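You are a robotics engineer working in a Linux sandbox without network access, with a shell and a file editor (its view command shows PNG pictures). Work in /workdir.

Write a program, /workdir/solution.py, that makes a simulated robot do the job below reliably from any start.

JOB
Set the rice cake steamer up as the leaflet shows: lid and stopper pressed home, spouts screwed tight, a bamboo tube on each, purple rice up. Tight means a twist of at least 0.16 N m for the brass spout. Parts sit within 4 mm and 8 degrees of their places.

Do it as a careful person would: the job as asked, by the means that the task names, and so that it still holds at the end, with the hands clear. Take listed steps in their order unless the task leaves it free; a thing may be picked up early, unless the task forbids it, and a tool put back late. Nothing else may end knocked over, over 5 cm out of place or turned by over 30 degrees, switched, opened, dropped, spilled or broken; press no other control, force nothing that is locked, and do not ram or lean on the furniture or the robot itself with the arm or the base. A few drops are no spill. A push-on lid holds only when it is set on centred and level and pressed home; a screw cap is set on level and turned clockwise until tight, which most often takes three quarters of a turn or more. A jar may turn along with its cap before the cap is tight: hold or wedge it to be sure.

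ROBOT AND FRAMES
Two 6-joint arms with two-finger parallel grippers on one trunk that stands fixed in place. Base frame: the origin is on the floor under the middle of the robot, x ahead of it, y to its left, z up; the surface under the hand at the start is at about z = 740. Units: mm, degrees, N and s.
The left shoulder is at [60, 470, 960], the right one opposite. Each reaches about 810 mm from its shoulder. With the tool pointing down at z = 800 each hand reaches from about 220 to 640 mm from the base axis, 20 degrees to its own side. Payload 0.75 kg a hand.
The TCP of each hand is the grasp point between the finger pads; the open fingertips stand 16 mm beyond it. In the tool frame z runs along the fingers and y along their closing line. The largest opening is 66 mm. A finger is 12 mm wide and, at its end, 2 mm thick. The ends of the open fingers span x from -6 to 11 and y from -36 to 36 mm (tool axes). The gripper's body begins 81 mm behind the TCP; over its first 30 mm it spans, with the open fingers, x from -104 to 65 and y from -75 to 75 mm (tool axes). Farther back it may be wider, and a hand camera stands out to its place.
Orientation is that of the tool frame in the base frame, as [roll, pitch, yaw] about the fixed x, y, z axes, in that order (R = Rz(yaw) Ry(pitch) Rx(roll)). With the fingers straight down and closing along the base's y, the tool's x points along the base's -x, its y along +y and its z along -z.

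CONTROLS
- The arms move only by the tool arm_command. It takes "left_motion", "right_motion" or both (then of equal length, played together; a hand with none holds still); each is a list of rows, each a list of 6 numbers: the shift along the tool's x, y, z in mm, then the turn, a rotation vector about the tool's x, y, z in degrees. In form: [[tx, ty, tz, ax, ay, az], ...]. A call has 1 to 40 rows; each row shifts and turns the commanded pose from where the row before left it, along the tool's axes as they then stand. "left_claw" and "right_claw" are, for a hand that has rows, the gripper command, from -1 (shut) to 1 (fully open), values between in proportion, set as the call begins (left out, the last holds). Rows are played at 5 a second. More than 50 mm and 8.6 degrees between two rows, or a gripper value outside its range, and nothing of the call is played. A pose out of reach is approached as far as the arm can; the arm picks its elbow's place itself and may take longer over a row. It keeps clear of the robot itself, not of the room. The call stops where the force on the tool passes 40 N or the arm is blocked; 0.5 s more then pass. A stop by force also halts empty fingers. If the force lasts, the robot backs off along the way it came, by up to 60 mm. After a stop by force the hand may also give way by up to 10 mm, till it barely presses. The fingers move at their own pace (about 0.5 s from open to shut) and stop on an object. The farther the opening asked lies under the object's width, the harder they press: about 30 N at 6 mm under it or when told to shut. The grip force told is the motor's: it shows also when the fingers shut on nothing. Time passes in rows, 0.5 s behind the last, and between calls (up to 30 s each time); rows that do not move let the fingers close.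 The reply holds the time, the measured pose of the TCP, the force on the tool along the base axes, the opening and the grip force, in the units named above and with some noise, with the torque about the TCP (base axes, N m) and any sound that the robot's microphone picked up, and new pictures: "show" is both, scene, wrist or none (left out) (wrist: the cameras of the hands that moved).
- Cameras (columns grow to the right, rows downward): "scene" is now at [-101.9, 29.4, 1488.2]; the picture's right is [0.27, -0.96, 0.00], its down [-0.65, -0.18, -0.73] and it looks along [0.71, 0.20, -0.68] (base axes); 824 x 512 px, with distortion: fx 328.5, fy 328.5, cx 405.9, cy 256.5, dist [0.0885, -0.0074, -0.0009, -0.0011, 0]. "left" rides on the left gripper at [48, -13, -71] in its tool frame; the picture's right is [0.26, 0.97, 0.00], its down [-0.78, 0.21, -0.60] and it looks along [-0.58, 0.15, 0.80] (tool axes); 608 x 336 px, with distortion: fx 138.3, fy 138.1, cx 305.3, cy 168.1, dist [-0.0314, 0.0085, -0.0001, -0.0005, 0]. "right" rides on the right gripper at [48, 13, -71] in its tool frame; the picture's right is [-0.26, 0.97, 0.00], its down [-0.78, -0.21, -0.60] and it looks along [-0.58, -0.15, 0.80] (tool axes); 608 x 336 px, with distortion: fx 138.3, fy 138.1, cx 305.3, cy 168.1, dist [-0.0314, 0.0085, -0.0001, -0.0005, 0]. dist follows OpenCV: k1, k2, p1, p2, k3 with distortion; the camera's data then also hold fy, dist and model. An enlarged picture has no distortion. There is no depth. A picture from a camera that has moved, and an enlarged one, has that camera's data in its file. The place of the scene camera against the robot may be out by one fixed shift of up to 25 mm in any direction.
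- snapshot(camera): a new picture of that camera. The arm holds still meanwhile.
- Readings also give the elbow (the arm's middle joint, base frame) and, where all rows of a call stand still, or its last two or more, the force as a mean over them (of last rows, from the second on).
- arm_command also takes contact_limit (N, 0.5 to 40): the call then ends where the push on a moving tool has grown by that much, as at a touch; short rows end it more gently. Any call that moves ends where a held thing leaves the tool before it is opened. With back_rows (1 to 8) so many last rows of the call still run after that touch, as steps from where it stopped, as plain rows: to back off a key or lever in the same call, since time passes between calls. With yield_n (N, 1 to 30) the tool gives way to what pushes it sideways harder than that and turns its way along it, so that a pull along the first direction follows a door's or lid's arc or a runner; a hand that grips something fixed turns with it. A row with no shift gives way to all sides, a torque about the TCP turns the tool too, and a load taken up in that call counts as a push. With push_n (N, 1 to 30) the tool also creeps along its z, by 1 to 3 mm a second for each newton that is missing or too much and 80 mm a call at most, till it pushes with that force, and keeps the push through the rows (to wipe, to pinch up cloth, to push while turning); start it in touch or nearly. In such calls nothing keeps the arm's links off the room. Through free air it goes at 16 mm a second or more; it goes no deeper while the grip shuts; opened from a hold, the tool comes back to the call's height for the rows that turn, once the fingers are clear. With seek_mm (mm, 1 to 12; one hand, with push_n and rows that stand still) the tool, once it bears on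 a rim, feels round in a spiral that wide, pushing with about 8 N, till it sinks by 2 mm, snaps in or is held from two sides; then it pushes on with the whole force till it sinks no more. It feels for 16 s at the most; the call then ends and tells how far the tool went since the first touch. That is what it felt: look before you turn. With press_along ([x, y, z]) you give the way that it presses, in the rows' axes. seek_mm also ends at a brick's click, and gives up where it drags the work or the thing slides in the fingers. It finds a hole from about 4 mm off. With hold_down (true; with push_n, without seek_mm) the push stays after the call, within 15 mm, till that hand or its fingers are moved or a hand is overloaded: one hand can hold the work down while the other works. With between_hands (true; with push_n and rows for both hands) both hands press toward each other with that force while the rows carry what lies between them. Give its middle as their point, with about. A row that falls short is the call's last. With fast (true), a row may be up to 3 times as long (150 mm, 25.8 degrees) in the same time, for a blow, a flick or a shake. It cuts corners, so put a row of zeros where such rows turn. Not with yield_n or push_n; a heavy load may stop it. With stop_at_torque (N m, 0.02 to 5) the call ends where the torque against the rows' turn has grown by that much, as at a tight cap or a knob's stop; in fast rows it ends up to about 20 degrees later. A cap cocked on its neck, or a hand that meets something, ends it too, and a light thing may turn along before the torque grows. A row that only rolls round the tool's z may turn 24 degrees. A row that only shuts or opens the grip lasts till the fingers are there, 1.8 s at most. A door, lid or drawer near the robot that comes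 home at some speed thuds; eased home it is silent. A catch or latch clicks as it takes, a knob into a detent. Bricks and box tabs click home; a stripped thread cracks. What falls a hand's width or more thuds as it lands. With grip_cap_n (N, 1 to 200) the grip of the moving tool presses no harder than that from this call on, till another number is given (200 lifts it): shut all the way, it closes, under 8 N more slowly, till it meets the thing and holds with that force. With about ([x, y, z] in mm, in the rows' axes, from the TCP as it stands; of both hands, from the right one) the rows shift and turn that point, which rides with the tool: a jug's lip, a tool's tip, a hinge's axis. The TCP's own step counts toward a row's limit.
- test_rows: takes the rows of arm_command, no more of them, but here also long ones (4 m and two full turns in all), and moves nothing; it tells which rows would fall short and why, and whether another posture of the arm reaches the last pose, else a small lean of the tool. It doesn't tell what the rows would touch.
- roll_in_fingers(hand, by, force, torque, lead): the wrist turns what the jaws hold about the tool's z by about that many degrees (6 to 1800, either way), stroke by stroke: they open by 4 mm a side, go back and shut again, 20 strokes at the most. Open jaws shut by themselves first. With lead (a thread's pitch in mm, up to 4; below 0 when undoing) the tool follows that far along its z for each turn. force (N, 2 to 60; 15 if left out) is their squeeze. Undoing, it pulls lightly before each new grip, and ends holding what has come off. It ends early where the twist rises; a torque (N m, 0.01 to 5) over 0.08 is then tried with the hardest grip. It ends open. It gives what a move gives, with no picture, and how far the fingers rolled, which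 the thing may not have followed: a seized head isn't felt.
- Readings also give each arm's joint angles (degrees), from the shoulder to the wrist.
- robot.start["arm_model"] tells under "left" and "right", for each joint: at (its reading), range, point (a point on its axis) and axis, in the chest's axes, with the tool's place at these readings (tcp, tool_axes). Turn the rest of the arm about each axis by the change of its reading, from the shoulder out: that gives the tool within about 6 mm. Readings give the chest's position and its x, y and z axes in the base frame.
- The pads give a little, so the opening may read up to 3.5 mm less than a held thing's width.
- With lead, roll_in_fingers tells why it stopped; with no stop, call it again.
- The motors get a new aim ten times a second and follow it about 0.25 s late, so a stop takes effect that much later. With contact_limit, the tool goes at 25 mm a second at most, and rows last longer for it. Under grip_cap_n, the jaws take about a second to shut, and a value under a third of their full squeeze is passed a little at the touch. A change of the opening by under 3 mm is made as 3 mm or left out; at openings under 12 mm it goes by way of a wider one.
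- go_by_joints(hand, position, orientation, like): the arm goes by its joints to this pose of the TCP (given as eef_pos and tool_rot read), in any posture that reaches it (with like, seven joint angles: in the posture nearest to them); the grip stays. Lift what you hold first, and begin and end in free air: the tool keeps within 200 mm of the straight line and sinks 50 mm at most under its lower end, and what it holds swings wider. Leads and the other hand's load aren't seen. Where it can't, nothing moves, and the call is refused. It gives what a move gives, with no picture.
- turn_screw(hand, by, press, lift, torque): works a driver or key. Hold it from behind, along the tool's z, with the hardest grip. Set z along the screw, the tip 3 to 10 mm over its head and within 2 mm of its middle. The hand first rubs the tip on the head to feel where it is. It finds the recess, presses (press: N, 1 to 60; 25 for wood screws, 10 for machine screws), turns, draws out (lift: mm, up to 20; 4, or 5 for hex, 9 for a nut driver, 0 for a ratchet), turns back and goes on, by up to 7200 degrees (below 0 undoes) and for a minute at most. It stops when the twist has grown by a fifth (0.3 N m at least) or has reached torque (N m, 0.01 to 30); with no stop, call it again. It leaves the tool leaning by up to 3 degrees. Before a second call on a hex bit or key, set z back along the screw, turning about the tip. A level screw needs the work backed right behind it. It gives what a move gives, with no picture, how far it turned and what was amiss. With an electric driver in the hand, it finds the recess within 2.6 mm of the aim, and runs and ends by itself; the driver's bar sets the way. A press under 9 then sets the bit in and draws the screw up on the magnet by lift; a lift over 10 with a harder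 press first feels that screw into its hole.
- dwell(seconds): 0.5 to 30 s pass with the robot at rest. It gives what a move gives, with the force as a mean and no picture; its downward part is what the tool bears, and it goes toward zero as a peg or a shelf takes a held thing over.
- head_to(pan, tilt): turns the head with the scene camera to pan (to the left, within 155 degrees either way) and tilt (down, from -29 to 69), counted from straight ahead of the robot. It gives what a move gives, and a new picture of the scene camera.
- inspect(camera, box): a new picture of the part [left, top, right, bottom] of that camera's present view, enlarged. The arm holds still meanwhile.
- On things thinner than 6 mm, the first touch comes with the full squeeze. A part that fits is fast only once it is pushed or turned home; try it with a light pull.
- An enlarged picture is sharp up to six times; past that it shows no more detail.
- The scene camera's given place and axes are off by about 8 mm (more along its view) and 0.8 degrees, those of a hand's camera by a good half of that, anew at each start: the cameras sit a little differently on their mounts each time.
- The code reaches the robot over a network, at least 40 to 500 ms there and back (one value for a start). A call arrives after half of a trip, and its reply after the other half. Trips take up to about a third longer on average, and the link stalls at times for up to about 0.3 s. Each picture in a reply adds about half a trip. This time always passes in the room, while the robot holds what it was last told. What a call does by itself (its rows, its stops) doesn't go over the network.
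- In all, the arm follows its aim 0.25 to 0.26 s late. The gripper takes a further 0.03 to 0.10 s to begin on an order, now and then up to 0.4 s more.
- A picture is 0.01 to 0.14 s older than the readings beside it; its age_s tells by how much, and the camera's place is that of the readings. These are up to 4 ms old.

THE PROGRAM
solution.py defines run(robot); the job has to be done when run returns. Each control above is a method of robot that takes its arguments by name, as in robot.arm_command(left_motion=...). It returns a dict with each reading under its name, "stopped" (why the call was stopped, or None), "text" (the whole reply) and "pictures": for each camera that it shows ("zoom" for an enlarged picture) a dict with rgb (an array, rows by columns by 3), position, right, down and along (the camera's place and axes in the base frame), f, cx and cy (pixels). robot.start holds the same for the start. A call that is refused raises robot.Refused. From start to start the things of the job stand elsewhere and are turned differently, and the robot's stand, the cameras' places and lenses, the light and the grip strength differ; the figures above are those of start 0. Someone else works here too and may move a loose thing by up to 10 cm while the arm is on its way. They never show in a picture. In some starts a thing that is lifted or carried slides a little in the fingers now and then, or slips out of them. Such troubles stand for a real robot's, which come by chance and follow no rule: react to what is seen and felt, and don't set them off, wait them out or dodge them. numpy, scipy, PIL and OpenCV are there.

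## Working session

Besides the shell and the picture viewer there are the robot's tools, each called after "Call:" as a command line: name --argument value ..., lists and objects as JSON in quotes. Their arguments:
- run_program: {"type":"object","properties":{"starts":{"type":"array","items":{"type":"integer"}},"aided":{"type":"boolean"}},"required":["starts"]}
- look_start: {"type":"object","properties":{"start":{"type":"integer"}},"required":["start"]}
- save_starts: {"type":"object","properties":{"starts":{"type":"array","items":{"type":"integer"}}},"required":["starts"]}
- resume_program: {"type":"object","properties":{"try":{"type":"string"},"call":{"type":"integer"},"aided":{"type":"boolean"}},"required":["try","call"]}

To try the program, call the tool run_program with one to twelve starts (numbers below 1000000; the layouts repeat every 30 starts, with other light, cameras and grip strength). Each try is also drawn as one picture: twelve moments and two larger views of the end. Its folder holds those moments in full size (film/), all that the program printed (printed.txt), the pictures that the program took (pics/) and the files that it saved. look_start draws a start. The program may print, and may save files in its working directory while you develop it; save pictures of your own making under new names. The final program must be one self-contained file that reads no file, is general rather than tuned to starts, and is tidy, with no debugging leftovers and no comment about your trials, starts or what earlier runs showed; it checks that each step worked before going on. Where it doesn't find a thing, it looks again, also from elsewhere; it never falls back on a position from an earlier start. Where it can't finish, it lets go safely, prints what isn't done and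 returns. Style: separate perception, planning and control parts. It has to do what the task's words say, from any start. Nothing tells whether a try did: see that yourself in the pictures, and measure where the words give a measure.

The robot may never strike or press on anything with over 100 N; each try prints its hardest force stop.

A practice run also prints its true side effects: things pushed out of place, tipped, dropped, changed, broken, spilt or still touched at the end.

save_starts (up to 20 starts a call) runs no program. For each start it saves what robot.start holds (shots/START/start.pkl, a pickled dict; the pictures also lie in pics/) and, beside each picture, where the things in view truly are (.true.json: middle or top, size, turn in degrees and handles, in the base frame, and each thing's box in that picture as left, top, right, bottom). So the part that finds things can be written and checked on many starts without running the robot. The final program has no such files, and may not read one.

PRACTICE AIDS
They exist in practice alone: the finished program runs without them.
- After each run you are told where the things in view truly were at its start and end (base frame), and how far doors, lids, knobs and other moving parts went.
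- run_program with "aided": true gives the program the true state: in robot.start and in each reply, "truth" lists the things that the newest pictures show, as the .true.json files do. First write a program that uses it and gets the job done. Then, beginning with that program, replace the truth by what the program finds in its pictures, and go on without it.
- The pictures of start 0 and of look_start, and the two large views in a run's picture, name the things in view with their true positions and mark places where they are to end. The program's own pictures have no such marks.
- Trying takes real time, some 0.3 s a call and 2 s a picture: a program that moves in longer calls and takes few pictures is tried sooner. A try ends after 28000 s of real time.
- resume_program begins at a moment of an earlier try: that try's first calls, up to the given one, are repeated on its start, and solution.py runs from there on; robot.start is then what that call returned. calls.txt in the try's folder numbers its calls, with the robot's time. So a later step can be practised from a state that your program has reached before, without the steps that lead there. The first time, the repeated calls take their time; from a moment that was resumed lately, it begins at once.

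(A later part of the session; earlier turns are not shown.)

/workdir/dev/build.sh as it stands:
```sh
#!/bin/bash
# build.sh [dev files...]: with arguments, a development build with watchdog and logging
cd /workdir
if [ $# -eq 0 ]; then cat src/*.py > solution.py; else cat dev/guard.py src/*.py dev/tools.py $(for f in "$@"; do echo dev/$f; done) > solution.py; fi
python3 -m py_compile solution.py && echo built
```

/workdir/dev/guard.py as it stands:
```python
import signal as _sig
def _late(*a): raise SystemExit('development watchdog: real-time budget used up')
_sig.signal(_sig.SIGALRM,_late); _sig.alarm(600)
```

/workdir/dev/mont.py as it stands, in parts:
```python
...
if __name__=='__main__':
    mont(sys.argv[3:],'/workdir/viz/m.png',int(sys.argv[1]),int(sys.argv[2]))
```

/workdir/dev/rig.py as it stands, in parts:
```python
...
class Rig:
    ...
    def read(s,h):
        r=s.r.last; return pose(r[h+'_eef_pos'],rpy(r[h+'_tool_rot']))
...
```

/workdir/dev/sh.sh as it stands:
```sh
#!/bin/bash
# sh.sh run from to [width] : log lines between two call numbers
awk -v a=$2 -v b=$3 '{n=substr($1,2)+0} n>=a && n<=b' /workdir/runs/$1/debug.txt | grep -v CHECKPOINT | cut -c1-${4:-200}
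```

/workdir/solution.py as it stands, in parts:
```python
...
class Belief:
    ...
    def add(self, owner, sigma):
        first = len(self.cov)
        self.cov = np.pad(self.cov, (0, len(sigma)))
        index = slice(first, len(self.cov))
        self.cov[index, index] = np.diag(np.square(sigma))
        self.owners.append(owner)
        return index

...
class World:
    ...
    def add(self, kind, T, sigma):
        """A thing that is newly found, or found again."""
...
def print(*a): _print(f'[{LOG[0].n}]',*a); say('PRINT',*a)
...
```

Call:
run_program --starts '[121,124,127,130,133,136,139]' --aided true

```text
start 121: the program ran to its end; ended at 1255 s after 694 calls; force stops 0; side effects: none; picture: runs/034_start121/film.png
truly, at the start (base frame, mm): steamer boiler middle [531.0, 62.0, 792.0], turned 153.0 degrees; bamboo tube middle [550.0, -135.0, 819.0], turned 90.0 degrees; bamboo tube middle [519.0, -206.0, 819.0], turned -164.0 degrees; bamboo tube middle [337.0, -308.0, 815.0], turned 14.0 degrees; steamer lid middle [429.0, 352.0, 764.0], turned -87.0 degrees; cork stopper middle [556.0, 368.0, 758.0], turned -73.0 degrees; brass spout middle [425.0, -135.0, 764.0], turned 90.0 degrees; brass spout middle [457.0, -213.0, 757.0], turned -105.0 degrees; brass spout middle [495.0, -284.0, 757.0], turned 136.0 degrees; green tray middle [490.0, -205.0, 751.0], turned -90.0 degrees; blue tray middle [464.0, 354.0, 747.0], turned -87.0 degrees
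truly, at the end (base frame, mm): steamer boiler middle [416.0, 98.0, 793.0], turned 146.0 degrees; bamboo tube middle [388.0, 51.0, 936.0], turned 118.0 degrees; bamboo tube middle [389.0, 146.0, 936.0], turned -176.0 degrees; bamboo tube middle [471.0, 97.0, 936.0], turned 127.0 degrees; steamer lid middle [416.0, 98.0, 857.0], turned 149.0 degrees; cork stopper middle [416.0, 98.0, 880.0], turned -112.0 degrees; brass spout middle [471.0, 97.0, 869.0], turned 114.0 degrees; brass spout middle [389.0, 146.0, 869.0], turned -59.0 degrees; brass spout middle [388.0, 51.0, 869.0], turned -61.0 degrees; blue tray middle [464.0, 354.0, 747.0], turned -87.0 degrees; green tray middle [490.0, -205.0, 751.0], turned -90.0 degrees
[694] The steamer is set up.

start 124: the program ran to its end; ended at 1159 s after 673 calls; force stops 0; side effects: none; picture: runs/034_start124/film.png
truly, at the start (base frame, mm): steamer boiler middle [424.0, -7.0, 792.0], turned 39.0 degrees; bamboo tube middle [521.0, -236.0, 819.0], turned 88.0 degrees; bamboo tube middle [286.0, -361.0, 815.0], turned 142.0 degrees; bamboo tube middle [552.0, -340.0, 819.0], turned 113.0 degrees; steamer lid middle [375.0, 322.0, 765.0], turned -26.0 degrees; cork stopper middle [542.0, 302.0, 758.0], turned -149.0 degrees; brass spout middle [396.0, -231.0, 764.0], turned 88.0 degrees; brass spout middle [461.0, -321.0, 757.0], turned 2.0 degrees; brass spout middle [348.0, -279.0, 757.0], turned 117.0 degrees; blue tray middle [430.0, 300.0, 747.0], turned -92.0 degrees; green tray middle [458.0, -304.0, 751.0], turned -92.0 degrees; leaflet middle [707.0, 93.0, 873.0], turned -87.0 degrees
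truly, at the end (base frame, mm): steamer boiler middle [380.0, 47.0, 793.0], turned 38.0 degrees; bamboo tube middle [347.0, 91.0, 936.0], turned 166.0 degrees; bamboo tube middle [434.0, 54.0, 936.0], turned -60.0 degrees; bamboo tube middle [359.0, -3.0, 936.0], turned 163.0 degrees; steamer lid middle [380.0, 47.0, 857.0], turned 37.0 degrees; cork stopper middle [380.0, 47.0, 880.0], turned 169.0 degrees; brass spout middle [434.0, 55.0, 869.0], turned 178.0 degrees; brass spout middle [346.0, 91.0, 869.0], turned -63.0 degrees; brass spout middle [359.0, -3.0, 869.0], turned -175.0 degrees; blue tray middle [430.0, 300.0, 747.0], turned -92.0 degrees; green tray middle [458.0, -304.0, 751.0], turned -92.0 degrees
[673] The steamer is set up.

start 127: the program ran to its end; ended at 1336 s after 715 calls; force stops 0; side effects: none; picture: runs/034_start127/film.png
truly, at the start (base frame, mm): steamer boiler middle [403.0, 61.0, 792.0], turned 28.0 degrees; bamboo tube middle [434.0, -157.0, 819.0], turned 92.0 degrees; bamboo tube middle [394.0, -238.0, 819.0], turned -35.0 degrees; bamboo tube middle [548.0, -328.0, 815.0], turned 159.0 degrees; steamer lid middle [345.0, 351.0, 764.0], turned -35.0 degrees; cork stopper middle [495.0, 293.0, 758.0], turned 36.0 degrees; brass spout middle [309.0, -161.0, 764.0], turned 92.0 degrees; brass spout middle [300.0, -277.0, 757.0], turned 105.0 degrees; brass spout middle [493.0, -235.0, 757.0], turned -77.0 degrees; blue tray middle [399.0, 357.0, 747.0], turned -103.0 degrees; green tray middle [376.0, -229.0, 751.0], turned -88.0 degrees; leaflet middle [694.0, 131.0, 873.0], turned -90.0 degrees
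truly, at the end (base frame, mm): steamer boiler middle [398.0, 69.0, 793.0], turned 27.0 degrees; bamboo tube middle [370.0, 21.0, 936.0], turned 122.0 degrees; bamboo tube middle [371.0, 117.0, 936.0], turned -85.0 degrees; bamboo tube middle [453.0, 68.0, 936.0], turned -51.0 degrees; steamer lid middle [398.0, 69.0, 857.0], turned -90.0 degrees; cork stopper middle [398.0, 69.0, 880.0], turned 7.0 degrees; brass spout middle [453.0, 69.0, 869.0], turned -175.0 degrees; brass spout middle [371.0, 117.0, 869.0], turned -137.0 degrees; brass spout middle [370.0, 22.0, 869.0], turned -53.0 degrees; blue tray middle [399.0, 357.0, 747.0], turned -103.0 degrees; green tray middle [375.0, -230.0, 751.0], turned -88.0 degrees
[715] The steamer is set up.

start 130: the program ran to its end; ended at 1497 s after 716 calls; force stops 0; side effects: none; picture: runs/034_start130/film.png
truly, at the start (base frame, mm): steamer boiler middle [515.0, 33.0, 792.0], turned 172.0 degrees; bamboo tube middle [536.0, -188.0, 819.0], turned 94.0 degrees; bamboo tube middle [474.0, -303.0, 819.0], turned -161.0 degrees; bamboo tube middle [635.0, -266.0, 815.0], turned -163.0 degrees; steamer lid middle [440.0, 365.0, 764.0], turned -84.0 degrees; cork stopper middle [567.0, 339.0, 758.0], turned 96.0 degrees; brass spout middle [412.0, -196.0, 764.0], turned 94.0 degrees; brass spout middle [468.0, -234.0, 757.0], turned 61.0 degrees; brass spout middle [599.0, -342.0, 757.0], turned 105.0 degrees; green tray middle [481.0, -262.0, 751.0], turned -86.0 degrees
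truly, at the end (base frame, mm): steamer boiler middle [417.0, 98.0, 793.0], turned 176.0 degrees; bamboo tube middle [414.0, 43.0, 936.0], turned 152.0 degrees; bamboo tube middle [466.0, 123.0, 936.0], turned -63.0 degrees; bamboo tube middle [371.0, 128.0, 936.0], turned -146.0 degrees; steamer lid middle [417.0, 98.0, 857.0], turned -63.0 degrees; cork stopper middle [417.0, 98.0, 880.0], turned 61.0 degrees; brass spout middle [466.0, 123.0, 869.0], turned -147.0 degrees; brass spout middle [414.0, 43.0, 869.0], turned -96.0 degrees; brass spout middle [371.0, 128.0, 869.0], turned -110.0 degrees; blue tray middle [475.0, 369.0, 747.0], turned -84.0 degrees; green tray middle [481.0, -261.0, 751.0], turned -86.0 degrees
[41] Setback: the lid cannot be placed as it is held
[716] The steamer is set up.

start 133: the program ran to its end; ended at 1144 s after 668 calls; force stops 0; side effects: none; picture: runs/034_start133/film.png
truly, at the start (base frame, mm): steamer boiler middle [471.0, 17.0, 792.0], turned -176.0 degrees; bamboo tube middle [547.0, -188.0, 819.0], turned 100.0 degrees; bamboo tube middle [553.0, -289.0, 819.0], turned -82.0 degrees; bamboo tube middle [561.0, -352.0, 819.0], turned 14.0 degrees; steamer lid middle [477.0, 307.0, 765.0], turned 100.0 degrees; cork stopper middle [533.0, 440.0, 758.0], turned -7.0 degrees; brass spout middle [424.0, -209.0, 764.0], turned 100.0 degrees; brass spout middle [482.0, -334.0, 757.0], turned -22.0 degrees; brass spout middle [352.0, -345.0, 753.0], turned 37.0 degrees; green tray middle [500.0, -267.0, 751.0], turned -80.0 degrees; blue tray middle [516.0, 354.0, 747.0], turned -82.0 degrees
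truly, at the end (base frame, mm): steamer boiler middle [411.0, 100.0, 793.0], turned 175.0 degrees; bamboo tube middle [366.0, 132.0, 936.0], turned 155.0 degrees; bamboo tube middle [406.0, 45.0, 936.0], turned -16.0 degrees; bamboo tube middle [460.0, 124.0, 936.0], turned -2.0 degrees; steamer lid middle [411.0, 100.0, 857.0], turned 55.0 degrees; cork stopper middle [411.0, 100.0, 880.0], turned -54.0 degrees; brass spout middle [461.0, 123.0, 869.0], turned -145.0 degrees; brass spout middle [406.0, 46.0, 869.0], turned -90.0 degrees; brass spout middle [366.0, 132.0, 869.0], turned -179.0 degrees; blue tray middle [516.0, 354.0, 747.0], turned -82.0 degrees; green tray middle [500.0, -267.0, 751.0], turned -80.0 degrees
[668] The steamer is set up.

start 136: the program ran to its end; ended at 1181 s after 652 calls; force stops 0; side effects: none; picture: runs/034_start136/film.png
truly, at the start (base frame, mm): steamer boiler middle [477.0, 33.0, 792.0], turned 139.0 degrees; bamboo tube middle [550.0, -185.0, 819.0], turned 90.0 degrees; bamboo tube middle [643.0, -356.0, 815.0], turned 86.0 degrees; bamboo tube middle [489.0, -227.0, 819.0], turned -63.0 degrees; steamer lid middle [458.0, 323.0, 765.0], turned 165.0 degrees; cork stopper middle [601.0, 354.0, 758.0], turned -9.0 degrees; brass spout middle [425.0, -185.0, 764.0], turned 90.0 degrees; brass spout middle [495.0, -338.0, 757.0], turned -161.0 degrees; brass spout middle [339.0, -318.0, 753.0], turned -73.0 degrees; green tray middle [490.0, -255.0, 751.0], turned -90.0 degrees; blue tray middle [491.0, 359.0, 747.0], turned -100.0 degrees
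truly, at the end (base frame, mm): steamer boiler middle [406.0, 102.0, 793.0], turned 143.0 degrees; bamboo tube middle [460.0, 95.0, 936.0], turned 82.0 degrees; bamboo tube middle [373.0, 58.0, 936.0], turned 139.0 degrees; bamboo tube middle [384.0, 153.0, 936.0], turned -81.0 degrees; steamer lid middle [406.0, 102.0, 857.0], turned 143.0 degrees; cork stopper middle [406.0, 102.0, 880.0], turned -47.0 degrees; brass spout middle [385.0, 153.0, 869.0], turned -125.0 degrees; brass spout middle [461.0, 95.0, 869.0], turned -85.0 degrees; brass spout middle [373.0, 58.0, 869.0], turned -142.0 degrees; blue tray middle [491.0, 359.0, 747.0], turned -100.0 degrees; green tray middle [491.0, -255.0, 751.0], turned -90.0 degrees
[347] Setback: the spout is not where it was
[652] The steamer is set up.

start 139: the program ran to its end; ended at 1227 s after 657 calls; force stops 0; side effects: none; picture: runs/034_start139/film.png
truly, at the start (base frame, mm): steamer boiler middle [426.0, 77.0, 792.0], turned 141.0 degrees; bamboo tube middle [500.0, -135.0, 819.0], turned 90.0 degrees; bamboo tube middle [446.0, -294.0, 819.0], turned 170.0 degrees; bamboo tube middle [600.0, -261.0, 815.0], turned 12.0 degrees; steamer lid middle [383.0, 398.0, 764.0], turned -93.0 degrees; cork stopper middle [505.0, 408.0, 758.0], turned 5.0 degrees; brass spout middle [375.0, -135.0, 764.0], turned 90.0 degrees; brass spout middle [309.0, -346.0, 753.0], turned 57.0 degrees; brass spout middle [453.0, -182.0, 757.0], turned -5.0 degrees; green tray middle [440.0, -205.0, 751.0], turned -90.0 degrees; blue tray middle [418.0, 396.0, 747.0], turned -93.0 degrees
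truly, at the end (base frame, mm): steamer boiler middle [405.0, 97.0, 793.0], turned 143.0 degrees; bamboo tube middle [459.0, 91.0, 936.0], turned 145.0 degrees; bamboo tube middle [383.0, 147.0, 936.0], turned 144.0 degrees; bamboo tube middle [372.0, 53.0, 936.0], turned 34.0 degrees; steamer lid middle [405.0, 97.0, 857.0], turned -96.0 degrees; cork stopper middle [405.0, 97.0, 880.0], turned -34.0 degrees; brass spout middle [383.0, 148.0, 869.0], turned 50.0 degrees; brass spout middle [372.0, 53.0, 869.0], turned -119.0 degrees; blue tray middle [418.0, 396.0, 747.0], turned -93.0 degrees; green tray middle [439.0, -206.0, 751.0], turned -90.0 degrees
[657] The steamer is set up.
```

```bash
cd /workdir; dev/sh.sh 034_start130 30 75 190 | grep -v "  match" | head -50; echo ======; dev/sh.sh 034_start136 335 365 190 | head -70
```

```text
[30 78s] STOCK blu[477,376,746]l0 gre[485,-264,750]l1 boi[517,36,793]l0 lid[440,370,765]l1 lea[695,28,871]l0 tub[478,-303,820]l0 tub[541,-186,819]l1 tub[639,-264,814]l0 spo[415,-196,764]l0 s
[30 78s] STEP real 127 blu[477,376,746]l0 gre[485,-264,750]l1 boi[517,36,793]l0 lid[440,370,765]l1 lea[695,28,871]l0 tub[478,-303,820]l0 tub[541,-186,819]l1 tub[639,-264,814]l0 spo[415,-196,
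[31 86s]  follow r [ 290.8 -450.1 1059.7] err [ 1.  -0.1 -0.6] [ 0.1  0.  -0.4] F [-0.9  0.6 -0.6] T [ 0.01 -0.11 -0.03] gap 66.0 0.0
[31 86s] TAKE left lid [440.33 369.79 765.23] cost 7.0 pitch 15 roll 0 h 22.75 aux False
[32 90s]  follow l [415.  397.1 907.1] err [ 1.5 -1.4 -0.2] [-0.2 -0.2  0.1] F [0.5 1.7 0. ] T [-0.05 -0.04 -0.02] gap 41.0 0.1
[33 90s]    vs lid true [440.0, 365.0, 764.0] y-84 t0 err [3.6 3.  0.8] lean 0.5 y36
[34 94s]  follow l [438.4 356.6 825.7] err [ 1.  -0.9  1.4] [-0.3 -0.2 -0.1] F [ 1.7 -0.7  0.3] T [-0.02 -0.04  0.  ] gap 41.0 0.1
[35 94s]    vs lid true [440.0, 365.0, 764.0] y-84 t0 err [3.5 2.9 0.7] lean 0.5 y36
[36 98s]  follow l [439.5 362.7 800.7] err [-1.1 -0.2  0.6] [0.2 0.1 0.2] F [-1.4 -0.6  0.4] T [-0.01  0.    0.02] gap 41.0 0.0
[37 98s]    vs lid true [440.0, 365.0, 764.0] y-84 t0 err [3.6 2.8 0.7] lean 0.5 y36
[38 101s]  follow l [445.  368.3 775.9] err [ 0.9 -0.1 -0. ] [ 0.1  0.1 -0.1] F [-0.7  0.3  0. ] T [-0.03 -0.04  0.02] gap 41.0 0.2
[38 101s] SQUEEZE lid [3.4 0.8 7.9]
[39 103s] TOOK gap 27.0
[40 106s]  follow l [442.6 369.2 811.4] err [-2.7  0.9 -4.5] [0.1 0.7 0.2] F [ 0.1  0.4 -4. ] T [-0.06 -0.02  0.  ] gap 27.0 33.0
[41 106s] HOLD True gap 27.0 [3.7 0.1 8. ] axis [-0.25  0.   -0.97]
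[41 106s]    vs lid true [438.0, 365.0, 799.0] y-83 t0 err [3.5 3.1 0.9] lean 0.9 y37
[41 106s] PRINT Setback: the lid cannot be placed as it is held
[43 110s]  follow l [440.4 369.6 845.8] err [-2.5  0.7 -5.5] [0.2 0.7 0.3] F [ 0.   0.9 -3.5] T [0.05 0.05 0.01] gap 27.0 32.4
[44 116s]  follow l [ 289.2  389.5 1059.6] err [-0.8 -0.5 -0.4] [0.2 0.5 0.2] F [-0.1  0.3 -1.4] T [ 0.03  0.06 -0.02] gap 27.0 32.7
[48 117s] STOCK blu[480,373,746]l0 gre[485,-263,750]l1 boi[519,34,793]l0 lid[288,390,1048]l1 lea[692,25,871]l0 tub[479,-304,820]l0 tub[542,-188,819]l1 tub[640,-266,814]l0 spo[416,-197,764]l0
[48 117s] STEP real 168 blu[480,373,746]l0 gre[485,-263,750]l1 boi[519,34,793]l0 lid[288,390,1048]l1 lea[692,25,871]l0 tub[479,-304,820]l0 tub[542,-188,819]l1 tub[640,-266,814]l0 spo[416,-19
[49 125s]  follow l [451.1 385.  796.7] err [-0.4  0.3 -0.7] [0.  0.1 0.1] F [-1.   0.7 -2.8] T [-0.02 -0.09 -0.03] gap 27.0 32.9
[49 125s] BROUGHT [-0.5  0.3 21.3] lean 0.5 q [-14.  21. 120.   7.  25. -16.]
[50 125s] HOLD True gap 27.0 [3.7 0.1 8. ] axis [-0.26  0.   -0.97]
[50 125s]    vs lid true [446.0, 383.0, 785.0] y-144 t0 err [3.5 2.3 0.3] lean 0.7 y-23
[51 128s]  follow l [449.9 384.1 780.4] err [-1.5 -0.5 -2.1] [ 0.2  0.6 -0. ] F [-1.7 -0.2 -3.3] T [-0.01 -0.05 -0.01] gap 27.0 33.0
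[55 133s] DIP err [ 1.2 -0.6  0.9] F [-1.9 -0.4  2.6]
[55 133s] LOWERED to -1 [ 1.2 -0.6 -0.1] F [-1.9 -0.4  2.6]
[57 138s]  follow l [438.3 383.7 821.5] err [-1.1 -1.5 -2.5] [-0.1  0.2 -0.2] F [-0.1  0.  -1.1] T [0.   0.02 0.05] gap 41.0 0.0
[58 138s]    vs lid true [448.0, 380.0, 764.0] y-144 t0 err [4.  3.1 0.2] lean 0.5 y-24
[58 138s] TAKE left lid [451.96 383.12 764.2 ] cost 8.2 pitch 30 roll 0 h 23.5 aux False
[59 145s]  follow l [469.3 405.3 820.8] err [2.7 0.5 1.2] [ 0.  -0.5  0. ] F [0.6 0.1 0.9] T [-0.05  0.07  0.02] gap 41.0 0.2
[60 145s]    vs lid true [448.0, 380.0, 764.0] y-144 t0 err [2.4 3.6 0.6] lean 0.2 y-24
[61 149s]  follow l [460.2 395.6 796.9] err [ 2.   0.5 -1.3] [-0.1 -0.5 -0.2] F [ 0.4 -0.3  0.8] T [ 0.01 -0.05  0.06] gap 41.0 0.0
[62 149s]    vs lid true [448.0, 380.0, 764.0] y-144 t0 err [2.3 3.6 0.6] lean 0.2 y-24
[63 153s]  follow l [451.4 384.3 777.6] err [ 0.3 -0.5  1.1] [ 0.2 -0.4 -0. ] F [ 0.   0.4 -0.1] T [ 0.    0.06 -0.02] gap 41.0 0.0
[63 153s] SQUEEZE lid [ 3.7 -0.5  8.8]
[64 154s] TOOK gap 27.0
[65 157s]  follow l [448.5 386.3 812.1] err [-2.7  1.6 -5.5] [0.5 0.6 0.1] F [ 0.8  0.2 -2.5] T [ 0.    0.06 -0.02] gap 27.0 33.0
[66 157s] HOLD True gap 27.0 [ 2.5 -0.   9.1] axis [-0.49  0.   -0.87]
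[66 157s]    vs lid true [445.0, 381.0, 799.0] y-144 t1 err [2.1 3.6 0.4] lean 1.1 y-24
[67 163s]  follow l [540.  130.3 924.7] err [ 0.   4.7 -3.9] [0.6 0.5 0.1] F [-0.5  0.8 -2.6] T [0.02 0.05 0.01] gap 27.0 33.0
[68 163s]    vs boiler true [515.0, 33.0, 792.0] y172 t0 err [3.4 1.2 1.2] lean 0.4 y-8
[69 167s]  follow l [516.1  35.7 898.6] err [-1.  -0.6 -1.8] [0.3 0.2 0. ] F [-3.   3.  -4.1] T [-0.04 -0.08  0.01] gap 27.0 33.4
[69 167s] BROUGHT [-1.2 -0.3 29.1] lean 0.7 q [-43.  42.  62.  -4.  48.   6.]
[70 167s] HOLD True gap 27.0 [ 2.4 -0.1  9.3] axis [-0.49  0.   -0.87]
[70 167s]    vs lid true [514.0, 33.0, 883.0] y-68 t1 err [3.6 0.8 2.7] lean 0.8 y53
[71 167s]    vs boiler true [515.0, 33.0, 792.0] y172 t0 err [3.4 1.2 1.3] lean 0.4 y-8
[72 171s]  follow l [518.1  36.9 883.2] err [ 0.8  0.8 -1.5] [0.1 0.3 0.1] F [-2.4  2.7 -2.9] T [-0.04 -0.09  0.  ] gap 27.0 33.4
======
[335 643s]  follow r [ 342.7 -303.7  808.1] err [-1.4 -0.3 -0.6] [ 0.   0.3 -0.1] F [ 0.1  0.6 -1.6] T [-0.04  0.05 -0.01] gap 28.8 33.3
[336 643s]    match spout:0.66/180 d[ 0.4  0.1  0.1 -0.8  0.   0.1]
[336 643s] HOLD True gap 28.8 [ 3.6 -0.1 12.6] axis [ 0.98 -0.01  0.21]
[336 643s]    vs spout true [338.0, -319.0, 792.0] y-70 t102 err [ 4.8 -2.3  0.9] lean 101.7 y86
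[337 645s]  follow r [ 410.6 -273.9  794.4] err [-0.1 -0.4  0.2] [-0.2 -0.1 -0.4] F [ 1.1 -0.3 -0.3] T [-0.06  0.06 -0.03] gap 28.8 32.9
[337 645s] BROUGHT [-0.1 -0.5 22.2] lean 101.3 q [ 34.  25. 111. -14.  40. -17.]
[338 645s]    match spout:0.60/181 d[-0.4 -0.2  0.2 -0.3  0.1  0.1]
[338 645s] HOLD True gap 28.8 [ 3.8 -0.  12.3] axis [ 0.98 -0.01  0.21]
[338 645s]    vs spout true [400.0, -287.0, 779.0] y-89 t101 err [ 4.6 -3.6  0.5] lean 101.5 y64
[339 648s]  follow r [ 410.9 -273.   778.8] err [-0.1  0.3 -0. ] [ 0.1 -0.1 -0.2] F [ 0.3 -0.1 -1.4] T [ 0.    0.02 -0.01] gap 28.8 33.1
[343 652s] DIP err [1.5 0.8 2. ] F [-0.7  0.1 -1.3]
[343 652s] LOWERED to -1 [1.5 0.8 1. ] F [-0.7  0.1 -1.3]
[345 656s]  follow r [ 405.3 -266.8  821.4] err [-0.   1.  -0.6] [-0.1  0.2 -0.4] F [ 0.4  1.  -0.2] T [-0.09  0.07 -0.05] gap 40.0 0.1
[346 656s]    match spout:0.40/188 d[-2.2  6.8 -0.4  1.7 -0.4  0.1]
[347 656s]    match spout:0.48/65 d[ 6.4 10.6  2.7 -3.   0.3 -0.1] tube:0.85/60 d[-0.1 -0.1  0.3 -0.1 -0.1  0. ] tube:0.82/113 d[-1.4  0.4  1.4  0.   0.  -0. ]
[347 656s] PRINT Setback: the spout is not where it was
[350 664s]  follow r [ 291.1 -449.9 1060.1] err [1.2 0.1 0.1] [ 0.1 -0.2 -0.3] F [ 0.1  0.5 -0.6] T [ 0.01 -0.03 -0.01] gap 40.0 0.0
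[353 664s]    match blue tray:0.83/115 d[-2.4  2.5 -3.8  0.1 -0.3  0. ]
[353 664s]    match green tray:0.82/119 d[-2.6 -2.9  1.5  0.  -0.2 -0.2]
[353 664s]    match boiler:0.62/264 d[ 1.4  0.7 -1.3 -0.2  0.1 -0.1] lid:0.68/292 d[ 2.2 -0.5 -1.6 -0.2  0.3 -0.1] spout:0.80/76 d[-0.2 -3.7 -2.9  0.6  0.1 -0.2] spout:0.73/77 d[-1.6 -2.3 -2
[353 664s]    match leaflet:0.83/47 d[-6.6 -0.4  1.7  0.1 -0.1 -0.1]
[353 664s]    match tube:0.80/147 d[ 1.1 -0.1 -0.4  0.   0.   0. ]
[353 664s]    match tube:0.80/156 d[ 0.7 -0.  -0.5 -0.  -0.1  0. ]
[353 664s]    match tube:0.76/137 d[-0.2 -0.1 -0.5  0.   0.3 -0. ]
[353 664s]    match stopper:0.71/51 d[ 4.8  2.4 -5.  -0.  -0.   0. ]
[353 664s]    match spout:0.00/0 d[0. 0. 0. 0. 0. 0.]
[353 664s]    match spout:0.00/0 d[ 1.6  1.3  1.  -0.4 -0.5 -0.1]
[353 664s]    match spout:0.00/0 d[0. 0. 0. 0. 0. 0.]
[353 664s]    match spout:0.00/0 d[0. 0. 0. 0. 0. 0.]
[353 664s]    match spout:0.00/0 d[0. 0. 0. 0. 0. 0.]
[353 664s]    match spout:0.00/0 d[0. 0. 0. 0. 0. 0.]
[353 664s]    match spout:0.81/62 d[ 7.9  5.9  1.5  1.8 -0.9  0.2]
[353 664s]    match spout:0.51/57 d[ 6.2 -4.   5.8  0.4  1.8  0. ]
[353 664s]    match spout:0.43/83 d[  8.6  -3.3 -12.6   0.2  -0.2  -0. ]
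[353 664s]    match spout:0.44/57 d[ 1.9 -2.1  3.1 -3.9 -1.8 -0.5]
[353 664s]    match spout:0.60/59 d[23.8 24.  19.   7.4  8.7  1. ]
[353 664s]    match spout:0.33/62 d[ 2.6 -2.8  1.7 -1.3  0.8 -0.1]
[353 664s]    match spout:0.40/83 d[ 2.1 -2.2 -1.4  1.3  1.6  0.2]
[353 664s]    match spout:0.80/60 d[ 9.1  7.   1.7  2.  -1.1  0.3]
[353 664s]    match spout:0.54/57 d[ 7.9 -5.4  8.1 -0.6  1.5 -0.1]
[353 664s]    match spout:0.43/80 d[ 6.5 -4.2 -9.6 -2.3 -0.2  0. ]
[353 664s]    match spout:0.64/57 d[21.7 22.  17.3  7.4  8.4  1. ]
[353 664s]    match spout:0.47/54 d[ 2.7 -0.2  2.6 -0.6  1.4 -0.1]
[353 664s]    match spout:0.38/81 d[11.3 -5.5 -2.6  2.5  2.2  0.3]
[353 664s]    match spout:0.37/62 d[ 12.9 -11.8   1.9   0.5   1.4   0.1]
[353 664s] STOCK blu[498,358,746]l0 gre[494,-259,750]l0 boi[413,99,792]l0 lid[414,100,857]l0F lea[724,69,871]l1 tub[556,-188,819]l0 tub[494,-230,820]l0 tub[650,-361,814]l0 spo[469,94,869]l0F
[353 664s] STEP real 741 blu[498,358,746]l0 gre[494,-259,750]l0 boi[413,99,792]l0 lid[414,100,857]l0F lea[724,69,871]l1 tub[556,-188,819]l0 tub[494,-230,820]l0 tub[650,-361,814]l0 spo[469,94
[353 664s] TAKE right spout [ 413.11 -292.44  756.81] cost 6.0 pitch 80 roll 1 h 25 aux False
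[354 674s]  follow r [ 387.1 -333.4  897. ] err [-1.7  0.1 -1. ] [-0.3  0.3  0. ] F [-0.5  0.6 -1.9] T [-0.05 -0.06  0.  ] gap 34.9 0.0
[355 674s]    match spout:0.68/177 d[-1.3 -0.4 -1.2 -1.5  1.3 -0.1]
[355 674s]    vs spout true [409.0, -289.0, 757.0] y-46 t102 err [ 4.  -3.2  0.3] lean 102.1 y60
[356 677s]  follow r [ 399.1 -313.4  808.9] err [-2.1 -1.1 -1.5] [-0.2  0.5 -0. ] F [-0.6  0.5 -0.6] T [-0.03  0.07  0.02] gap 34.9 0.1
[357 677s]    match spout:0.69/221 d[-0.3  0.5 -0.1  0.3  0.8  0.1] tube:0.74/25 d[ 1.2 -0.9 -0.2 -0.1 -0.2 -0.1]
[357 677s]    vs spout true [409.0, -289.0, 757.0] y-46 t102 err [ 3.9 -3.2  0.5] lean 102.6 y60
[358 680s]  follow r [ 407.3 -303.5  787.7] err [1.7 1.1 0.6] [ 0.1 -0.2 -0.3] F [ 0.6  0.1 -0.8] T [0. 0. 0.] gap 34.9 0.0
[359 680s]    match spout:0.70/211 d[ 0.1  0.1 -0.3  0.2  0.3  0. ] tube:0.70/27 d[ 0.5 -0.1  0.  -0.1 -0.1 -0. ]
[359 680s]    vs spout true [409.0, -289.0, 757.0] y-46 t102 err [ 3.9 -3.2  0.5] lean 102.7 y60
[360 684s]  follow r [ 410.  -297.4  764. ] err [-0.5 -1.1 -0. ] [-0.2 -0.1 -0.3] F [-1.  -0.5 -1.3] T [-0.05 -0.08 -0.04] gap 34.9 0.1
[360 684s] SQUEEZE spout [1.9 0.2 7.4]
[361 685s] TOOK gap 19.8
[362 688s]  follow r [ 408.5 -296.9  802.6] err [-0.8  0.3 -1.3] [-0.2  0.3  0.1] F [ 0.9  0.  -1.1] T [0.03 0.09 0.05] gap 19.8 33.5
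[363 688s]    match spout:0.74/141 d[-0.   0.1 -0.5  0.4  0.9 -0. ]
[363 688s] HOLD True gap 19.8 [1.3 0.  7.8] axis [ 0.99  0.   -0.16]
[363 688s]    vs spout true [407.0, -289.0, 796.0] y-46 t102 err [ 4.8 -2.2  0. ] lean 103.3 y61
[364 695s]  follow r [440.8 -40.1 939.6] err [-1.  -1.   0.9] [-0.1  0.1  0. ] F [-1.6 -1.2 -1.1] T [0.02 0.03 0.01] gap 19.8 33.3
[365 695s]    match lid:0.69/184 d[ 1.4  1.9 -1.   0.1 -0.2 -0.4] boiler:0.51/70 d[-0.1  1.1 -0.8 -0.4 -0.5 -0.2] spout:0.69/65 d[ 3.1 -1.8 -2.  -0.   0.5 -0.3] spout:0.74/57 d[-0.1  0.   0.
[365 695s]    vs lid true [408.0, 101.0, 857.0] y145 t0 err [ 5.7 -1.5 -0.1] lean 0.1 y24
```

```bash
cd /workdir; dev/build.sh; awk 'length>120' solution.py | head; grep -n "while \|open(\|pickle\|truth\|import " solution.py; python3 -m pyflakes solution.py 2>&1 | head; python3 - <<'EOF'
import ast,re
src=open('/workdir/solution.py').read()
t=ast.parse(src)
names=set()
for n in ast.walk(t):
    if isinstance(n,(ast.FunctionDef,ast.ClassDef)): names.add(n.name)
    if isinstance(n,ast.Name) and isinstance(n.ctx,ast.Store): names.add(n.id)
    if isinstance(n,ast.Attribute) and isinstance(n.ctx,ast.Store): names.add(n.attr)
    if isinstance(n,ast.arg): names.add(n.arg)
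for n in sorted(names):
    if len(re.findall(r'\b'+re.escape(n)+r'\b',src))<2: print('once:',n)
EOF
wc solution.py
```

```text
built
7:import itertools
9:import cv2
10:import numpy as np
11:from scipy.linalg import block_diag
12:from scipy.sparse.csgraph import dijkstra
13:from scipy.spatial import ConvexHull
14:from scipy.spatial.transform import Rotation
2096:        """Grips a spout by its nut and rolls the last joint through some angles while pressing down. Tells whether
python3.13: No module named pyflakes
once: __bool__
once: __len__
once: __lt__
  2337  14046 117088 solution.py
```

Call:
run_program --starts '[20,21,22,23,24]'

```text
start 20: the program ran to its end; ended at 1223 s after 705 calls; force stops 0; side effects: none; picture: runs/035_start20/film.png
truly, at the start (base frame, mm): steamer boiler middle [424.0, -4.0, 792.0], turned 6.0 degrees; bamboo tube middle [442.0, -214.0, 819.0], turned 82.0 degrees; bamboo tube middle [465.0, -299.0, 819.0], turned -167.0 degrees; bamboo tube middle [319.0, -260.0, 819.0], turned -75.0 degrees; steamer lid middle [354.0, 308.0, 765.0], turned -172.0 degrees; cork stopper middle [398.0, 435.0, 758.0], turned 132.0 degrees; brass spout middle [318.0, -197.0, 764.0], turned 82.0 degrees; brass spout middle [382.0, -303.0, 757.0], turned -54.0 degrees; brass spout middle [571.0, -290.0, 753.0], turned -59.0 degrees; green tray middle [374.0, -275.0, 751.0], turned -98.0 degrees; leaflet middle [674.0, 142.0, 873.0], turned -87.0 degrees; blue tray middle [399.0, 346.0, 747.0], turned -95.0 degrees
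truly, at the end (base frame, mm): steamer boiler middle [370.0, 65.0, 793.0], turned 4.0 degrees; bamboo tube middle [374.0, 9.0, 936.0], turned 91.0 degrees; bamboo tube middle [321.0, 88.0, 936.0], turned -173.0 degrees; bamboo tube middle [416.0, 95.0, 936.0], turned 10.0 degrees; steamer lid middle [370.0, 65.0, 857.0], turned 64.0 degrees; cork stopper middle [370.0, 65.0, 880.0], turned 78.0 degrees; brass spout middle [416.0, 95.0, 869.0], turned -141.0 degrees; brass spout middle [374.0, 10.0, 869.0], turned -54.0 degrees; brass spout middle [321.0, 89.0, 869.0], turned -160.0 degrees; blue tray middle [399.0, 346.0, 747.0], turned -95.0 degrees; green tray middle [374.0, -274.0, 751.0], turned -98.0 degrees
Setback: the right arm was stopped: stopped in row 7 (right hand): the held thing left the tool; the commanded pose is now the measured one
The steamer is set up.

start 21: the program ran to its end; ended at 1364 s after 725 calls; force stops 0; side effects: none; picture: runs/035_start21/film.png
truly, at the start (base frame, mm): steamer boiler middle [420.0, 67.0, 792.0], turned 167.0 degrees; bamboo tube middle [413.0, -125.0, 819.0], turned 89.0 degrees; bamboo tube middle [277.0, -202.0, 819.0], turned -98.0 degrees; bamboo tube middle [502.0, -296.0, 815.0], turned 79.0 degrees; steamer lid middle [340.0, 409.0, 764.0], turned -105.0 degrees; cork stopper middle [469.0, 474.0, 758.0], turned 83.0 degrees; brass spout middle [288.0, -123.0, 764.0], turned 89.0 degrees; brass spout middle [380.0, -285.0, 757.0], turned 35.0 degrees; brass spout middle [552.0, -226.0, 753.0], turned 157.0 degrees; green tray middle [352.0, -194.0, 751.0], turned -91.0 degrees
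truly, at the end (base frame, mm): steamer boiler middle [415.0, 74.0, 793.0], turned 166.0 degrees; bamboo tube middle [400.0, 21.0, 936.0], turned 114.0 degrees; bamboo tube middle [468.0, 88.0, 936.0], turned -164.0 degrees; bamboo tube middle [376.0, 113.0, 936.0], turned 76.0 degrees; steamer lid middle [415.0, 74.0, 857.0], turned 165.0 degrees; cork stopper middle [415.0, 74.0, 880.0], turned 35.0 degrees; brass spout middle [468.0, 88.0, 869.0], turned -176.0 degrees; brass spout middle [377.0, 113.0, 869.0], turned -160.0 degrees; brass spout middle [400.0, 21.0, 869.0], turned -148.0 degrees; blue tray middle [384.0, 416.0, 747.0], turned -82.0 degrees; green tray middle [349.0, -196.0, 751.0], turned -91.0 degrees
Setback: the spout is not as it was in the fingers
The steamer is set up.

start 22: the program ran to its end; ended at 1189 s after 670 calls; force stops 0; side effects: none; picture: runs/035_start22/film.png
truly, at the start (base frame, mm): steamer boiler middle [464.0, 33.0, 792.0], turned -68.0 degrees; bamboo tube middle [538.0, -202.0, 819.0], turned 87.0 degrees; bamboo tube middle [644.0, -290.0, 815.0], turned 149.0 degrees; bamboo tube middle [485.0, -361.0, 819.0], turned -68.0 degrees; steamer lid middle [460.0, 342.0, 764.0], turned -76.0 degrees; cork stopper middle [594.0, 344.0, 758.0], turned 95.0 degrees; brass spout middle [413.0, -194.0, 764.0], turned 87.0 degrees; brass spout middle [556.0, -322.0, 757.0], turned 10.0 degrees; brass spout middle [365.0, -352.0, 757.0], turned -53.0 degrees; green tray middle [474.0, -268.0, 751.0], turned -93.0 degrees; blue tray middle [494.0, 351.0, 747.0], turned -76.0 degrees
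truly, at the end (base frame, mm): steamer boiler middle [414.0, 88.0, 793.0], turned -61.0 degrees; bamboo tube middle [413.0, 33.0, 936.0], turned 137.0 degrees; bamboo tube middle [367.0, 116.0, 936.0], turned 168.0 degrees; bamboo tube middle [462.0, 114.0, 936.0], turned 42.0 degrees; steamer lid middle [414.0, 88.0, 857.0], turned -61.0 degrees; cork stopper middle [414.0, 88.0, 880.0], turned 54.0 degrees; brass spout middle [462.0, 114.0, 869.0], turned -179.0 degrees; brass spout middle [413.0, 33.0, 869.0], turned -73.0 degrees; brass spout middle [367.0, 116.0, 869.0], turned -175.0 degrees; blue tray middle [494.0, 351.0, 747.0], turned -76.0 degrees; green tray middle [472.0, -269.0, 751.0], turned -93.0 degrees
The steamer is set up.

start 23: the program ran to its end; ended at 1320 s after 642 calls; force stops 0; side effects: none; picture: runs/035_start23/film.png
truly, at the start (base frame, mm): steamer boiler middle [406.0, 102.0, 792.0], turned 17.0 degrees; bamboo tube middle [473.0, -159.0, 819.0], turned 92.0 degrees; bamboo tube middle [498.0, -314.0, 819.0], turned -19.0 degrees; bamboo tube middle [595.0, -259.0, 815.0], turned 142.0 degrees; steamer lid middle [372.0, 428.0, 765.0], turned 81.0 degrees; cork stopper middle [521.0, 426.0, 758.0], turned -129.0 degrees; brass spout middle [348.0, -163.0, 764.0], turned 92.0 degrees; brass spout middle [413.0, -202.0, 757.0], turned 120.0 degrees; brass spout middle [337.0, -253.0, 757.0], turned -20.0 degrees; green tray middle [415.0, -231.0, 751.0], turned -88.0 degrees; blue tray middle [428.0, 415.0, 747.0], turned -86.0 degrees; leaflet middle [739.0, 38.0, 873.0], turned -105.0 degrees
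truly, at the end (base frame, mm): steamer boiler middle [404.0, 105.0, 793.0], turned 16.0 degrees; bamboo tube middle [458.0, 92.0, 936.0], turned 149.0 degrees; bamboo tube middle [366.0, 65.0, 936.0], turned 82.0 degrees; bamboo tube middle [389.0, 157.0, 936.0], turned 158.0 degrees; steamer lid middle [404.0, 105.0, 857.0], turned 16.0 degrees; cork stopper middle [404.0, 105.0, 880.0], turned -171.0 degrees; brass spout middle [389.0, 157.0, 869.0], turned 48.0 degrees; brass spout middle [366.0, 65.0, 869.0], turned -105.0 degrees; brass spout middle [458.0, 92.0, 869.0], turned -164.0 degrees; blue tray middle [428.0, 415.0, 747.0], turned -86.0 degrees; green tray middle [414.0, -231.0, 751.0], turned -88.0 degrees
Setback: the right arm was stopped: stopped in row 8 (right hand): the held thing left the tool; the commanded pose is now the measured one
The steamer is set up.

start 24: the program ran to its end; ended at 1112 s after 621 calls; force stops 0; side effects: none; picture: runs/035_start24/film.png
truly, at the start (base frame, mm): steamer boiler middle [402.0, 81.0, 792.0], turned -18.0 degrees; bamboo tube middle [442.0, -125.0, 819.0], turned 105.0 degrees; bamboo tube middle [425.0, -236.0, 819.0], turned 73.0 degrees; bamboo tube middle [508.0, -239.0, 819.0], turned 117.0 degrees; steamer lid middle [343.0, 334.0, 765.0], turned 76.0 degrees; cork stopper middle [498.0, 387.0, 758.0], turned 28.0 degrees; brass spout middle [321.0, -156.0, 764.0], turned 105.0 degrees; brass spout middle [371.0, -310.0, 757.0], turned 29.0 degrees; brass spout middle [297.0, -261.0, 757.0], turned -81.0 degrees; green tray middle [401.0, -208.0, 751.0], turned -75.0 degrees; blue tray middle [396.0, 356.0, 747.0], turned -90.0 degrees
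truly, at the end (base frame, mm): steamer boiler middle [398.0, 87.0, 793.0], turned -19.0 degrees; bamboo tube middle [452.0, 99.0, 936.0], turned 159.0 degrees; bamboo tube middle [361.0, 127.0, 936.0], turned 156.0 degrees; bamboo tube middle [383.0, 34.0, 936.0], turned 171.0 degrees; steamer lid middle [398.0, 87.0, 857.0], turned 43.0 degrees; cork stopper middle [398.0, 87.0, 880.0], turned -11.0 degrees; brass spout middle [452.0, 100.0, 869.0], turned -167.0 degrees; brass spout middle [383.0, 34.0, 869.0], turned -143.0 degrees; brass spout middle [361.0, 127.0, 869.0], turned -70.0 degrees; blue tray middle [396.0, 356.0, 747.0], turned -90.0 degrees; green tray middle [401.0, -208.0, 751.0], turned -76.0 degrees
The steamer is set up.
```

```bash
cd /workdir; ls runs/035_start20 runs/035_start20/film; cat > dev/ends.py <<'EOF'
# ends.py RUN... : last head picture of the steamer and the wrist view at the end
import sys,glob,json,numpy as np,cv2
from PIL import Image
ims=[]
for r in sys.argv[1:]:
    f=sorted(glob.glob(f'/workdir/runs/{r}/pics/*_zoom.png'))[-2]
    im=np.array(Image.open(f).convert('RGB')); h,w=im.shape[:2]
    t=im.astype(float); red=(t[...,0]>1.6*t[...,1])&(t[...,0]>1.6*t[...,2])&(t[...,0]>50)
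    ys,xs=np.nonzero(red); c=(float(np.median(xs)),float(np.median(ys))+25)
    o=cv2.resize(cv2.getRectSubPix(im,(200,260),c),(300,390),interpolation=cv2.INTER_CUBIC)
    cv2.putText(o,r,(4,16),0,.55,(255,255,0),2); ims.append(o)
ims+=[0*ims[0]]*(-len(ims)%5)
Image.fromarray(np.vstack([np.hstack(ims[i:i+5]) for i in range(0,len(ims),5)])).save('/workdir/viz/m.png')
EOF
python3 dev/ends.py 035_start2{0,1,2,3,4}; for s in 20 23; do grep -n "left the tool" runs/035_start$s/calls.txt | cut -c1-200; done; sed -n 1,5p runs/035_start20/calls.txt | cut -c1-200
```

```text
runs/035_start20:
calls.txt
film
film.png
pics
printed.txt
solution.py

runs/035_start20/film:
00_0s.png
01_44s.png
02_90s.png
03_134s.png
04_196s.png
05_276s.png
06_432s.png
07_600s.png
08_785s.png
09_919s.png
10_1073s.png
11_1223s.png
1 1.0 s arm_command
2 1.8 s go_by_joints
3 6.4 s arm_command
4 7.4 s arm_command
5 8.2 s go_by_joints
```

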